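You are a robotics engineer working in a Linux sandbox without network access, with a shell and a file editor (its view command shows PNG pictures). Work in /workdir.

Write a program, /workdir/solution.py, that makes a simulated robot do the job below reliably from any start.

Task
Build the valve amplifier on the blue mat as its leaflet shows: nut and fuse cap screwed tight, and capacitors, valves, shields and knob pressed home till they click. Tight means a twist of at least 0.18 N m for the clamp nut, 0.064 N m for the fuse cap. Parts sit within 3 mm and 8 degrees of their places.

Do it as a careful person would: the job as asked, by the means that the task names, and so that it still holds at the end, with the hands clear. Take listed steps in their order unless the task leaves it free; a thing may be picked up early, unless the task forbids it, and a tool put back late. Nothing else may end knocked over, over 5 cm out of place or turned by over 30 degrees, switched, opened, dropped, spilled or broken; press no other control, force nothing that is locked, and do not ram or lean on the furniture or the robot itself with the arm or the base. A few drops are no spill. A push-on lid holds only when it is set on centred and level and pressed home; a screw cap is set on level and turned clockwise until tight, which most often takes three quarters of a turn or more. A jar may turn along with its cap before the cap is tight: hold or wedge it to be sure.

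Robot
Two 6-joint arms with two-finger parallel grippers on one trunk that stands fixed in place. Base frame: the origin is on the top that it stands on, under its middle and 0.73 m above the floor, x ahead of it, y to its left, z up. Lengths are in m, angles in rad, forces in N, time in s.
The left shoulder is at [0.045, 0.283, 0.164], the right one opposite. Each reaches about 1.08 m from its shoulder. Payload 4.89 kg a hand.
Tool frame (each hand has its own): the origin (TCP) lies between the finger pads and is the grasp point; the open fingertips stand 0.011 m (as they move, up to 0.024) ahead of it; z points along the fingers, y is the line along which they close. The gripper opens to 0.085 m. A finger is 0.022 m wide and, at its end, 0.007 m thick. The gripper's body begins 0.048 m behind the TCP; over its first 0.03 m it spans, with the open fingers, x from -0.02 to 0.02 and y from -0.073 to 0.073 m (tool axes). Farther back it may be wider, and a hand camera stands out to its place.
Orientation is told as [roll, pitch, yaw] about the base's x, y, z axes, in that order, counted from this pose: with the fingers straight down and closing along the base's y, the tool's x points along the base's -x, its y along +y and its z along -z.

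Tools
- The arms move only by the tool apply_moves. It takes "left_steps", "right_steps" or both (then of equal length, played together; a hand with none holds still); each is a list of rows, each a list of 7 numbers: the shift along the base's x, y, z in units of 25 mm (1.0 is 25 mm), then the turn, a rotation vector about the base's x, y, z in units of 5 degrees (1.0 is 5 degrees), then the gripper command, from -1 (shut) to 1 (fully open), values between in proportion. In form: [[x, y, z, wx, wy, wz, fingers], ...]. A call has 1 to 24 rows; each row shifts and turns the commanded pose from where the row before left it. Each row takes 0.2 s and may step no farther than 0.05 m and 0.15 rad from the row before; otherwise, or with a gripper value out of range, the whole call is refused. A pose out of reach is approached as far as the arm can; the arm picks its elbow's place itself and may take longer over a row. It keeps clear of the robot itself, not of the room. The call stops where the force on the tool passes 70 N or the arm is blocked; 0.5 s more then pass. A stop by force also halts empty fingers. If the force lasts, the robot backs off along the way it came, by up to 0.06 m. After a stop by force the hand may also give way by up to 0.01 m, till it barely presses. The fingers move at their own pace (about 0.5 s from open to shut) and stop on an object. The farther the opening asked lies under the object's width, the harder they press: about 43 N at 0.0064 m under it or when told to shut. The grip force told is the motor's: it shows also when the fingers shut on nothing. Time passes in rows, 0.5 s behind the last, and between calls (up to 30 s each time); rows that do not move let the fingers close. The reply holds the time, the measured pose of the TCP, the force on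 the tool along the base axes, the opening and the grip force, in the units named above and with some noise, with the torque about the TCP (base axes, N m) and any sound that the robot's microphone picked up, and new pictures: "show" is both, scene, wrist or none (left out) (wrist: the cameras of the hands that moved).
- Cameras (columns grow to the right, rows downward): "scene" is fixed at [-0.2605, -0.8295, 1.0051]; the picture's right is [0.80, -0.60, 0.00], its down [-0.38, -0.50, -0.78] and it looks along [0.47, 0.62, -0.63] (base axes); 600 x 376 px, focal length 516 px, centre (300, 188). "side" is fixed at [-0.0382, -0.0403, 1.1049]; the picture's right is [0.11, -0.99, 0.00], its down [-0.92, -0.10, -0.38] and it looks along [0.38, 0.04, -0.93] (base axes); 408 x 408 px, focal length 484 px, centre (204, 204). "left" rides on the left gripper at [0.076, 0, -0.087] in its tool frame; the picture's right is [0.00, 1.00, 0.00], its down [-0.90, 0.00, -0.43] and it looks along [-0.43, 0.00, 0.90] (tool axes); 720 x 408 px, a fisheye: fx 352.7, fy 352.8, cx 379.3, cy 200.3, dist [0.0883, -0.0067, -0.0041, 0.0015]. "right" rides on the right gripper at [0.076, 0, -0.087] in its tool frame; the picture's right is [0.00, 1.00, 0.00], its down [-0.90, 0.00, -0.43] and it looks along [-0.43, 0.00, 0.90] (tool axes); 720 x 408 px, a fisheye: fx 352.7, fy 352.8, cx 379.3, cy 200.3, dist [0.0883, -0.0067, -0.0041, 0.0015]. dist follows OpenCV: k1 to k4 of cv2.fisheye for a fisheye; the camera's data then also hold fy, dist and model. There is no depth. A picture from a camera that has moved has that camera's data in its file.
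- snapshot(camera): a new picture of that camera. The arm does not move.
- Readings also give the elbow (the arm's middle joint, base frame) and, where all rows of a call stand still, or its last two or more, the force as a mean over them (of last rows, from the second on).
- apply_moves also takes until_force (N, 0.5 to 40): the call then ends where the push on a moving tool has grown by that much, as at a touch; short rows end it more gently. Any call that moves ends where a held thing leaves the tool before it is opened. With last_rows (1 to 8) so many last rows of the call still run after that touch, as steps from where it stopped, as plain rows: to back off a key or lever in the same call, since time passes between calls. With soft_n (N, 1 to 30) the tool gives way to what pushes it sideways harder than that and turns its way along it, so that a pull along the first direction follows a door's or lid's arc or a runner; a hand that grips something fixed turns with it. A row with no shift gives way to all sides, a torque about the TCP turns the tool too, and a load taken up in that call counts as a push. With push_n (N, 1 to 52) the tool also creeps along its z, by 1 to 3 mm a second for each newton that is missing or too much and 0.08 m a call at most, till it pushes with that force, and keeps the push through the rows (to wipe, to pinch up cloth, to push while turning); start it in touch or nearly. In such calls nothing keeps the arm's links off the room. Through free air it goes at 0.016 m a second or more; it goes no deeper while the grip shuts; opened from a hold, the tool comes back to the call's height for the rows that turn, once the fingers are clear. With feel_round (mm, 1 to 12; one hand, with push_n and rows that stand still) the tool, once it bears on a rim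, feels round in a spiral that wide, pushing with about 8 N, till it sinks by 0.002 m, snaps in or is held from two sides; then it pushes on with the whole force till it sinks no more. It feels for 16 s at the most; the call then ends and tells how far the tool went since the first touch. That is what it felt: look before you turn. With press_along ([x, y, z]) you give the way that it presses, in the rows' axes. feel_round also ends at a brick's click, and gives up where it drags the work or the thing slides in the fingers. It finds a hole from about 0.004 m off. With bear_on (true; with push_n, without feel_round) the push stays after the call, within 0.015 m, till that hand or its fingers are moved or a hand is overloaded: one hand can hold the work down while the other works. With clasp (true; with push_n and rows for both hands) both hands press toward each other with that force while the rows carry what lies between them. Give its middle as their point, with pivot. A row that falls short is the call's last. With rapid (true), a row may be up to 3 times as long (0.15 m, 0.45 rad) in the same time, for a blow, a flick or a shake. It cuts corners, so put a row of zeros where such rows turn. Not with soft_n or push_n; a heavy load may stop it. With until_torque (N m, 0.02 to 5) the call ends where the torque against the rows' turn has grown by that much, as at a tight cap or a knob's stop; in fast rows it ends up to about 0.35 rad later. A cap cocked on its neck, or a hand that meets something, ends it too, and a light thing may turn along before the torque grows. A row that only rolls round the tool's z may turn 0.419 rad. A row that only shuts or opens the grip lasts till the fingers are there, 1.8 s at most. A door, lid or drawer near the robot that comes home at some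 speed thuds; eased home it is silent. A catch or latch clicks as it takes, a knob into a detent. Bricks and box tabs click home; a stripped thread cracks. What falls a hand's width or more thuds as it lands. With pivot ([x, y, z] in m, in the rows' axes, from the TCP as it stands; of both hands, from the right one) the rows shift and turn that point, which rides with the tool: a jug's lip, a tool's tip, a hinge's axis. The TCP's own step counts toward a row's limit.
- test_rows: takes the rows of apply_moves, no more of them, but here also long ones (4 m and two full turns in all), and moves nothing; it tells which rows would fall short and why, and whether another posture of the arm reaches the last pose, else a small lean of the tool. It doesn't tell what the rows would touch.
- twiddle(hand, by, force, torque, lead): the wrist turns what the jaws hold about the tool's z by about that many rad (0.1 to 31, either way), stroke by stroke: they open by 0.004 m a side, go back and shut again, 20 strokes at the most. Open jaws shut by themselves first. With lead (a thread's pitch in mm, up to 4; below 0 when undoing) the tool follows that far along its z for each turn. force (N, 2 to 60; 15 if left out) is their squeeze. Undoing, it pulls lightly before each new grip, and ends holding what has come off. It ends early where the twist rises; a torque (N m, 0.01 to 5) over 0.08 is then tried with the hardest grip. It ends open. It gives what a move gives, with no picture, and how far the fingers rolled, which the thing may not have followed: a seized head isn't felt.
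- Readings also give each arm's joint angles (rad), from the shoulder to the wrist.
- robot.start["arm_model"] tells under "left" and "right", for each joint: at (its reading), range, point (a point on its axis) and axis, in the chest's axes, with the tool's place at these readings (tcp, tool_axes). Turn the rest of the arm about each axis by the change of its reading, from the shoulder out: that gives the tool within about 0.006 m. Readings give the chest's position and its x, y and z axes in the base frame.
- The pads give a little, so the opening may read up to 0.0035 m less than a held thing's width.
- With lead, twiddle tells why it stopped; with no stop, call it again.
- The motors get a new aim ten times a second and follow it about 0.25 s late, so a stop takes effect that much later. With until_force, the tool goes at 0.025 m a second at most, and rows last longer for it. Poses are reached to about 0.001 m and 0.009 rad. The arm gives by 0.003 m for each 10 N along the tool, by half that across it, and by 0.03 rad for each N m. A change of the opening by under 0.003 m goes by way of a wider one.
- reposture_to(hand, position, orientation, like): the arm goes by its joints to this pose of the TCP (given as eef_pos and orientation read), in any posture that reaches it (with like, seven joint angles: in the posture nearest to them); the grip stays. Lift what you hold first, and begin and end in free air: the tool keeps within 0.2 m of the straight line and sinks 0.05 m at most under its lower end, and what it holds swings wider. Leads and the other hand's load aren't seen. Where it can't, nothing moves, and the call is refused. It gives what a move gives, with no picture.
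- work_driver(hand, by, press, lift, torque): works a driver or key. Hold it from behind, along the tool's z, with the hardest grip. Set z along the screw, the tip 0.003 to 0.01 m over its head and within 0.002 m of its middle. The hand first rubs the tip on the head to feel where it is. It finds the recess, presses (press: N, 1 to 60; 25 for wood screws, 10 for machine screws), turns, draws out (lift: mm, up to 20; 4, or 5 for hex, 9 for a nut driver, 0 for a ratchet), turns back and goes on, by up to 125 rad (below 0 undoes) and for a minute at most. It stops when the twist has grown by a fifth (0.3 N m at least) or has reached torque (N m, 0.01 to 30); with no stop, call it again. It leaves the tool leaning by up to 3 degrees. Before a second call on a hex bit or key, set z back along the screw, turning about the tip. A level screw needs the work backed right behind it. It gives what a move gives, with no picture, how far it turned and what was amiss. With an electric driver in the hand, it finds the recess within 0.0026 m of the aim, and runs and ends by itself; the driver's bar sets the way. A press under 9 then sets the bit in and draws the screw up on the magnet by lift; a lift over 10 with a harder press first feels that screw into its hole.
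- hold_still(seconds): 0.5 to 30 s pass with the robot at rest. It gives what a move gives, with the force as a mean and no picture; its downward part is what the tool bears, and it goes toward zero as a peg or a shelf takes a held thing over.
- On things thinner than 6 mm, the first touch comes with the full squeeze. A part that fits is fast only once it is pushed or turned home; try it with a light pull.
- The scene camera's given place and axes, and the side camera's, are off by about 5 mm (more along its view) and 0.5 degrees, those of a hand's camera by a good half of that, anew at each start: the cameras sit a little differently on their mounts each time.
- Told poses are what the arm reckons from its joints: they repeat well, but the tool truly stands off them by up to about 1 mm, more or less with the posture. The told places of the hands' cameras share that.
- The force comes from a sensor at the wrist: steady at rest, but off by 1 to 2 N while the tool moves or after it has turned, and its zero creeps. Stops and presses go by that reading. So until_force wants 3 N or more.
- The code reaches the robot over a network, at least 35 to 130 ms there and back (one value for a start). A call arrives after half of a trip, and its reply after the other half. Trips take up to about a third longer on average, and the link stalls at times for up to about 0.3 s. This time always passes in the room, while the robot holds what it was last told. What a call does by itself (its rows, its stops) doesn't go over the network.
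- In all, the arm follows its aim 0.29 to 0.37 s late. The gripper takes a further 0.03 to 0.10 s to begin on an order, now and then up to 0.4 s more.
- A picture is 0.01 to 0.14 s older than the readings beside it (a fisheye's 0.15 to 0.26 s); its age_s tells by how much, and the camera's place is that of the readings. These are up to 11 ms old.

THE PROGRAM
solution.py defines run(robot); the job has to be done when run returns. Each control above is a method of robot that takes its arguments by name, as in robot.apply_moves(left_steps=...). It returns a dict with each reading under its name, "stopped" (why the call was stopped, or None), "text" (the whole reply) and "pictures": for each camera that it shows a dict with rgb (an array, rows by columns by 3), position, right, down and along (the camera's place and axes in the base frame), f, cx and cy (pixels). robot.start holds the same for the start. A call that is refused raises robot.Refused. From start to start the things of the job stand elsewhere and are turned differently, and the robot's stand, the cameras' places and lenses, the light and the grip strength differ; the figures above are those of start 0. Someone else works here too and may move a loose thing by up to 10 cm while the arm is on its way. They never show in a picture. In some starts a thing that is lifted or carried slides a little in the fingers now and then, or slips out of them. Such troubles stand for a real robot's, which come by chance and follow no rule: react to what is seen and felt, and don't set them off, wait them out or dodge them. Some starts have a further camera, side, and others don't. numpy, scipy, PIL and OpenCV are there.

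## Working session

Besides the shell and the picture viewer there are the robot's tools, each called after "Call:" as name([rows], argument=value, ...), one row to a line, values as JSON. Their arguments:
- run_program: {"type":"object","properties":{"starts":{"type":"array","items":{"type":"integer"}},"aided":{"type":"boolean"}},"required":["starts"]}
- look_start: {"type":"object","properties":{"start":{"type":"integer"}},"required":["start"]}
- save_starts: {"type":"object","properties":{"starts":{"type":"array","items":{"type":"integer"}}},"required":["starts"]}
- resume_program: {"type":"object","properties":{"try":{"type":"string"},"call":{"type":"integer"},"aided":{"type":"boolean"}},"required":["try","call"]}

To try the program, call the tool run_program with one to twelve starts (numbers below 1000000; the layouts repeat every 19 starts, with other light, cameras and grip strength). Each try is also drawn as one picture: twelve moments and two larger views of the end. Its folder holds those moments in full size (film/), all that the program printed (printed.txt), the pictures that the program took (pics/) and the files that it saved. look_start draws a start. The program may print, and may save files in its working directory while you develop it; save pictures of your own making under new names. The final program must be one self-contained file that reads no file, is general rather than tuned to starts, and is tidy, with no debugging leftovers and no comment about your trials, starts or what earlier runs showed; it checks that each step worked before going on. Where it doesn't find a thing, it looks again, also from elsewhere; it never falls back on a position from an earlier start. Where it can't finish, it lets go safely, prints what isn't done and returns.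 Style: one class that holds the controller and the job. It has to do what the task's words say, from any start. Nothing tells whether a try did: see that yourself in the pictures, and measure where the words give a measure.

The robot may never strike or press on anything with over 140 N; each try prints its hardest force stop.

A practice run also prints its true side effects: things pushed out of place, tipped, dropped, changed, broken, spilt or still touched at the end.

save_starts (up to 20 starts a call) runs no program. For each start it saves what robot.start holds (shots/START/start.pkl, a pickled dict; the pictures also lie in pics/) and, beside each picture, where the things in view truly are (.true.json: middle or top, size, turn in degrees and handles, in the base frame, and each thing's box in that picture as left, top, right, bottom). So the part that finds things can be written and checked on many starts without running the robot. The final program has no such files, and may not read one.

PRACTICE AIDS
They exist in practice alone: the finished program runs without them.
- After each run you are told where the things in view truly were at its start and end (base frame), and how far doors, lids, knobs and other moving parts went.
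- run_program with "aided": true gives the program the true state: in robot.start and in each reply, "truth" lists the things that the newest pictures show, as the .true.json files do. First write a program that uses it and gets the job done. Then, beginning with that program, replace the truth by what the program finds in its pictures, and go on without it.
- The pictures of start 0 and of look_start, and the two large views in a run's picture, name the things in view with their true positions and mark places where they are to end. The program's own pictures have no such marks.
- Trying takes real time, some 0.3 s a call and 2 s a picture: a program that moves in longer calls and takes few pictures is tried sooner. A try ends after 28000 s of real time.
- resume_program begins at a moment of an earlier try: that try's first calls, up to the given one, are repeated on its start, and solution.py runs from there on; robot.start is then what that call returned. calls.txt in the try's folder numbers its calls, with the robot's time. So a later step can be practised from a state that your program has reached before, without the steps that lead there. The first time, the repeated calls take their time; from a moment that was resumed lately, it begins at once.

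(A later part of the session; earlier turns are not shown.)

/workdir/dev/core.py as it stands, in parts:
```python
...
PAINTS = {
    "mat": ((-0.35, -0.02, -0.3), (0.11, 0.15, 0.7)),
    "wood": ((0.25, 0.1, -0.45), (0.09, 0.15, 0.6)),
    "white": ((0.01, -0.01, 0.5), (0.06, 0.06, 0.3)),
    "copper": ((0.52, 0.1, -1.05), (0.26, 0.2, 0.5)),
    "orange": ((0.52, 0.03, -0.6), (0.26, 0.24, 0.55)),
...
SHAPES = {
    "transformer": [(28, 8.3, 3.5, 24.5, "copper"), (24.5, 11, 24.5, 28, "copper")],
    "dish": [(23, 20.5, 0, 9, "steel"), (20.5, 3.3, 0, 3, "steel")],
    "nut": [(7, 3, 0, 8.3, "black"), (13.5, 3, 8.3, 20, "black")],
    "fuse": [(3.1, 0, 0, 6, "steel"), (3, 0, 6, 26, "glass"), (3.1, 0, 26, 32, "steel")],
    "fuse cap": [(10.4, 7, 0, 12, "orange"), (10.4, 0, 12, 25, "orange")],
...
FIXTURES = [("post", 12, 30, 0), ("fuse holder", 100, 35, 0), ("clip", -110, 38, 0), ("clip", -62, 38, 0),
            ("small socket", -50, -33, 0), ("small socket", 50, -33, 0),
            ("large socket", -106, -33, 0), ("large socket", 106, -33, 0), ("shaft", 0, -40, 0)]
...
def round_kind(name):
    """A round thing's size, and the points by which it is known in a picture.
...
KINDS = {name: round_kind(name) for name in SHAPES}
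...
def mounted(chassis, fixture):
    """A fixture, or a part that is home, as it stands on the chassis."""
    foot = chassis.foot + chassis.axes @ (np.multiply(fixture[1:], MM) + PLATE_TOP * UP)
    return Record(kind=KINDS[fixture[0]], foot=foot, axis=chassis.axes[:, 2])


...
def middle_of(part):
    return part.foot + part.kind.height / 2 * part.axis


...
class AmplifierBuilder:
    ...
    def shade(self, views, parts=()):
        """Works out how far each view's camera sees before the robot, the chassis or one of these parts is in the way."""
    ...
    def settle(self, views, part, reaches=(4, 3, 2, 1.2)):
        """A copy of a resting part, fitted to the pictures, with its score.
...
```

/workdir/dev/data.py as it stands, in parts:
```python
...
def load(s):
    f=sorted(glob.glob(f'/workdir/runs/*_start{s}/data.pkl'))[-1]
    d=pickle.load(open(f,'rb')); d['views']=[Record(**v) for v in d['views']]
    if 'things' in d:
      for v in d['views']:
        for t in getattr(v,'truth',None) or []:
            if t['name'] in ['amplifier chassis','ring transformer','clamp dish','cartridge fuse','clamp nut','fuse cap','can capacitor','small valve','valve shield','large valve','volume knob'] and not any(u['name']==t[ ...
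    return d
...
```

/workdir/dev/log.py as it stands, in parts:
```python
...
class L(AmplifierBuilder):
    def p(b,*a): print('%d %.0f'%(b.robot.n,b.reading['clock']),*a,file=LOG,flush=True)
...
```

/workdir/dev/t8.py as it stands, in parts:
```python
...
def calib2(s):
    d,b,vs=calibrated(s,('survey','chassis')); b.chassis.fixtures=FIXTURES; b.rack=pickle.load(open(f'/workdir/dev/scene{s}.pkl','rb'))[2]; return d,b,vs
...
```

View /workdir/pics/a.png

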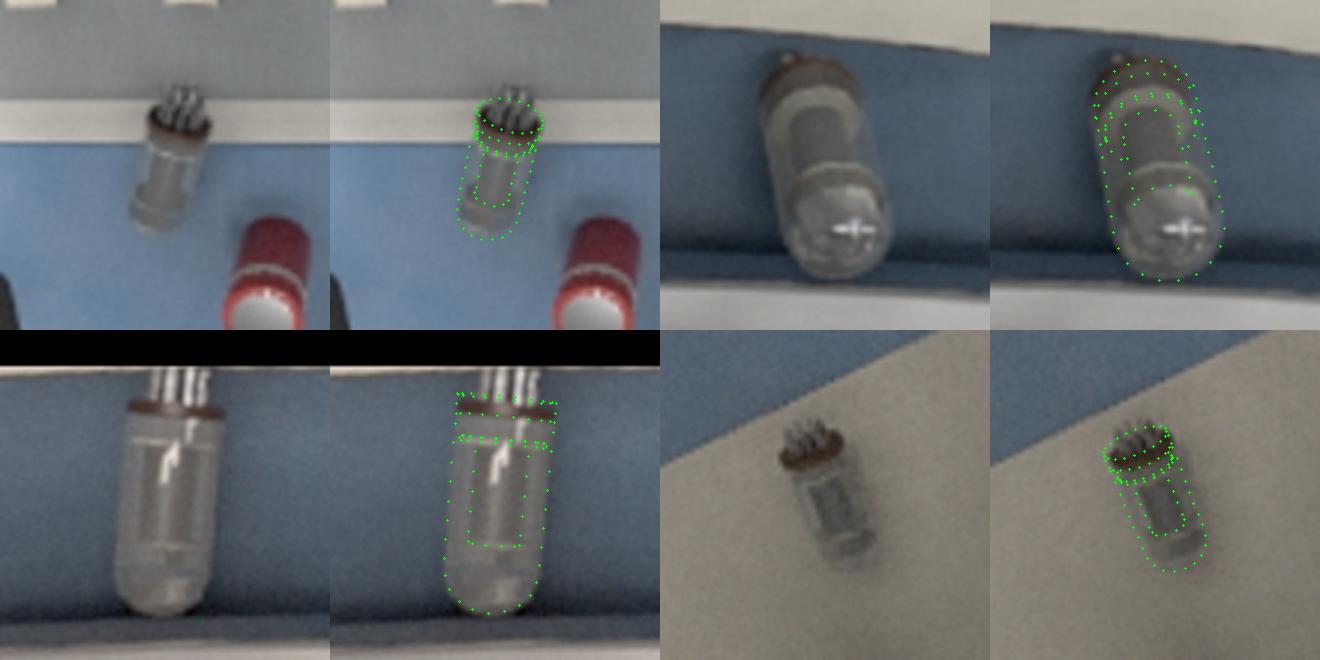

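```bash
cd /workdir/dev && cat > /tmp/m.py <<'EOF'
import sys; sys.path.insert(0,'/workdir/dev')
from t8 import *
import core
from multiprocessing import Pool
P=pickle.load(open('lying.pkl','rb'))
PAINTS['dun']=((0.0,0.07,-1.0),(0.15,0.1,0.55)); PAINTS['grey2']=((-0.04,0.02,-0.58),(0.06,0.06,0.42))
def mk(t): SHAPES['x']=t; return round_kind('x')
G=(10.2,0,9,42,'glass'); D=(10,-1,42,51,'steel'); B=(10.4,0,5.8,9.2,'dun'); M1=(9,0,14,15,'steel'); M2=(9,0,36,37,'steel'); AN=(5.5,0,15,36,'grey2'); PI=(6.3,0,0,5.8,'glass')
K=[KINDS['small valve'],mk([B,G,M1,AN,D]),mk([B,G,M1,AN,M2,D]),mk([B,G,G,M1,AN,M2,D]),mk([PI,PI,B,G,G,M1,AN,M2,D]),mk([PI,PI,(3,0,0,5.8,'glass'),B,G,G,M1,(5.5,0,15,35,'grey2'),(9,0,35,36,'steel'),D]),mk([(6,4,0,5.8,'steel'),B,G,G,M1,AN,M2,D])]
def job(s):
    d,b,vs=calib2(s); b.parts=[Record(kind=KINDS[n],foot=f,axis=a) for n,f,a in pickle.load(open(f'scene{s}.pkl','rb'))[5] if a[2]>.9]
    up=[p for p in b.parts if p.kind.name=='small valve'][0]; T=[t for t in d['things'] if t['name']=='small valve']
    err=lambda p:min(np.linalg.norm(middle_of(p)-t['centre']) for t in T)*1e3
    U=[b.settle(vs,Record(kind=k,foot=up.foot,axis=up.axis)) for k in K]
    b.shade(vs,b.parts+[mounted(b.chassis,f) for f in FIXTURES]); F=pickle.load(open(f'/tmp/false{s}small valve.pkl','rb'))[:14]
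    L=[b.settle(vs,Record(kind=k,foot=P[s,'small valve'][0],axis=P[s,'small valve'][1])) for k in K]
    return f'{s} up {np.array([p.score for p in U])} e {np.array([err(p) for p in U]).round(1)}\n   ly {np.array([p.score for p in L])} e {np.array([err(p) for p in L]).round(1)}\n   fa {np.array([np.mean(sorted(b.settle(vs,Record(kind=k,foot=f,axis=a)).score for f,a in F)[-3:]) for k in K])}'
for r in Pool(2).imap(job,(26,28,29,32,36)): print(r,flush=True)
EOF
OMP_NUM_THREADS=1 python3 /tmp/m.py 2>&1 | tail -40
```

```text
26 up [0.57 0.57 0.52 0.52 0.52 0.52 0.52] e [2.1 2.1 1.9 1.9 1.9 1.9 1.9]
   ly [0.29 0.29 0.3  0.31 0.31 0.3  0.29] e [0.6 0.6 0.7 0.7 0.7 0.7 0.7]
   fa [0.31 0.33 0.32 0.31 0.31 0.31 0.32]
28 up [0.46 0.46 0.47 0.47 0.47 0.46 0.47] e [0.8 0.8 1.  1.  1.  1.2 1. ]
   ly [0.45 0.44 0.41 0.41 0.4  0.38 0.37] e [0.4 0.3 0.4 0.4 0.4 0.5 0.4]
   fa [0.29 0.35 0.33 0.32 0.32 0.31 0.32]
29 up [0.5  0.5  0.48 0.48 0.48 0.47 0.48] e [1.7 1.7 1.7 1.7 1.7 1.8 1.8]
   ly [0.39 0.4  0.39 0.39 0.39 0.39 0.39] e [1.9 1.9 1.8 1.8 1.8 1.6 1.8]
   fa [0.29 0.32 0.32 0.3  0.3  0.3  0.31]
32 up [0.48 0.48 0.46 0.46 0.46 0.46 0.46] e [0.8 0.8 0.6 0.6 0.6 0.8 0.6]
   ly [0.24 0.25 0.21 0.23 0.23 0.23 0.23] e [2.6 2.7 2.8 2.7 2.7 2.7 2.8]
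   fa [0.31 0.34 0.32 0.32 0.32 0.32 0.31]
36 up [0.42 0.42 0.4  0.39 0.39 0.38 0.39] e [1.5 1.5 1.7 1.7 1.7 1.7 1.6]
   ly [0.52 0.52 0.48 0.49 0.47 0.46 0.43] e [0.4 0.6 0.6 0.6 0.6 0.9 0.4]
   fa [0.29 0.34 0.29 0.27 0.27 0.27 0.28]
```

```bash
cd /workdir && for f in runs/019*/log.txt runs/020_start*/log.txt; do grep "lead=1\|push_n=6" $f | sed -E 's/.*push_n=6.*-> *([A-Z]*) +togo ([-0-9.]+).*/| \1 \2:/; s/.*-> (T?)[A-Z]* .*rolled ([0-9.]{3}).*/\1\2/' | tr '\n' ' '; echo; done | grep . | sed 's/3\.1/./g'; grep -h -B4 "INSTALLED ('fuse'," runs/020*/log.txt | grep togo | cut -c1-100
```

```text
| SANK 6.1: . . . . . . . . . . . . T0.8 T0.0 | SANK 2.6: . . . . . T2.1 T0.0 
| SANK 5.8: . . . . . . . . . . . . . T0.0 T0.0 | SANK 2.0: . . . . . T2.2 T0.0 
| SANK 6.1: . . . . . . . . . . . . . T0.0 T0.0 | SANK 1.9: . . . . . . T0.1 T0.0 
| SANK 5.5: . . . . . . . . . . . . T0.8 T0.0 | SANK 2.6: . . . . . . T0.1 T0.0 
| SANK 5.9: . . . . . . . . . . . . . T0.0 T0.0 | SANK 2.4: . . . . . . T0.1 T0.0 
| SANK 6.1: . . . . . . . . . . . . T0.6 T0.0 | SANK 2.1: . . . . . . T0.1 T0.0 
| SANK 5.5: . . . . . . . . . . . . T1.0 T0.0 | SANK 1.0: 0.5 0.5 0.5 0.5 0.5 0.5 0.5 0.5 0.5 0.5 0.5 0.5 0.5 0.5 0.5 0.5 0.5 0.5 0.5 0.5 0.5 0.5 0.5 0.5 0.5 0.5 0.5 0.5 0.5 0.5 0.5 T0.2 T0.0 
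| SANK 6.0: . . . . . . . . . . . . T1.0 T0.0 | SANK 1.9: . . . . . . T0.0 T0.0 
| SANK 5.6: . . . . . . . . . . . . . T0.4 T0.0 | SANK 2.3: . . . . . . T0.0 T0.0 
| SANK 6.1: . . . . . . . . . . . . T0.8 T0.0 | SANK 2.9: . . . . . . T0.1 T0.0 
231 757     until_force=3 -> FORCE  togo 16.1 off [-0.1 -0. ] F [0.2 0.2 0. ] w6.5 
232 761     push_n=7 feel_round=3 -> SANK  togo -0.0 off [-0.2  0.4] F [ 0.1 -0.2  0.3] w6.5 
233 762     until_force=3 -> FORCE  togo -0.0 off [-0.   0.3] F [-0.2 -0.1  0. ] w6.5 
174 611     until_force=3 -> FORCE  togo 17.1 off [1.4 1.6] F [ 0.6 -0.9  0.2] w6.4 
175 616     push_n=7 feel_round=3 -> SANK  togo -0.3 off [1.2 0.5] F [ 0.3 -0.3  0.5] w6.4 
176 617     until_force=3 -> FORCE  togo -0.3 off [1.2 0.6] F [0.3 0.  0.4] w6.4 
223 674     until_force=3 -> FORCE  togo 18.0 off [1.4 1.7] F [0.5 0.  0.9] w6.5 
224 680     push_n=7 feel_round=3 -> SANK  togo -0.4 off [ 0.3 -0.2] F [-0.4 -0.2  0.7] w6.5 
225 681     until_force=3 -> FORCE  togo -0.4 off [ 0.3 -0.2] F [0.  0.  0.5] w6.5 
213 648     until_force=3 -> FORCE  togo 16.1 off [-2.  -1.4] F [0.3 1.2 0.1] w6.3 
214 660     push_n=7 feel_round=3 -> SANK  togo -1.9 off [-0.7 -0.3] F [ 0.8  2.  -0.1] w6.3 
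215 662     until_force=3 -> FORCE  togo -1.9 off [-0.8 -0.2] F [0.6 1.1 0.6] w6.3 
174 547     until_force=3 -> FORCE  togo 16.1 off [ 0.3 -0.2] F [ 0.  -0.1  0. ] w6.4 
175 555     push_n=7 feel_round=3 -> SANK  togo -1.4 off [ 0.7 -0.8] F [0.2 1.6 0.3] w6.4 
176 556     until_force=3 -> FORCE  togo -1.5 off [ 0.7 -0.8] F [0.  0.4 0.6] w6.4 
174 577     until_force=3 -> FORCE  togo 0.1 off [0.4 0.7] F [ 0.  -0.5  0.5] w6.3 
194 613     until_force=3 -> FORCE  togo -0.3 off [0.2 0.2] F [-0.6  0.   0.6] w6.5 
```

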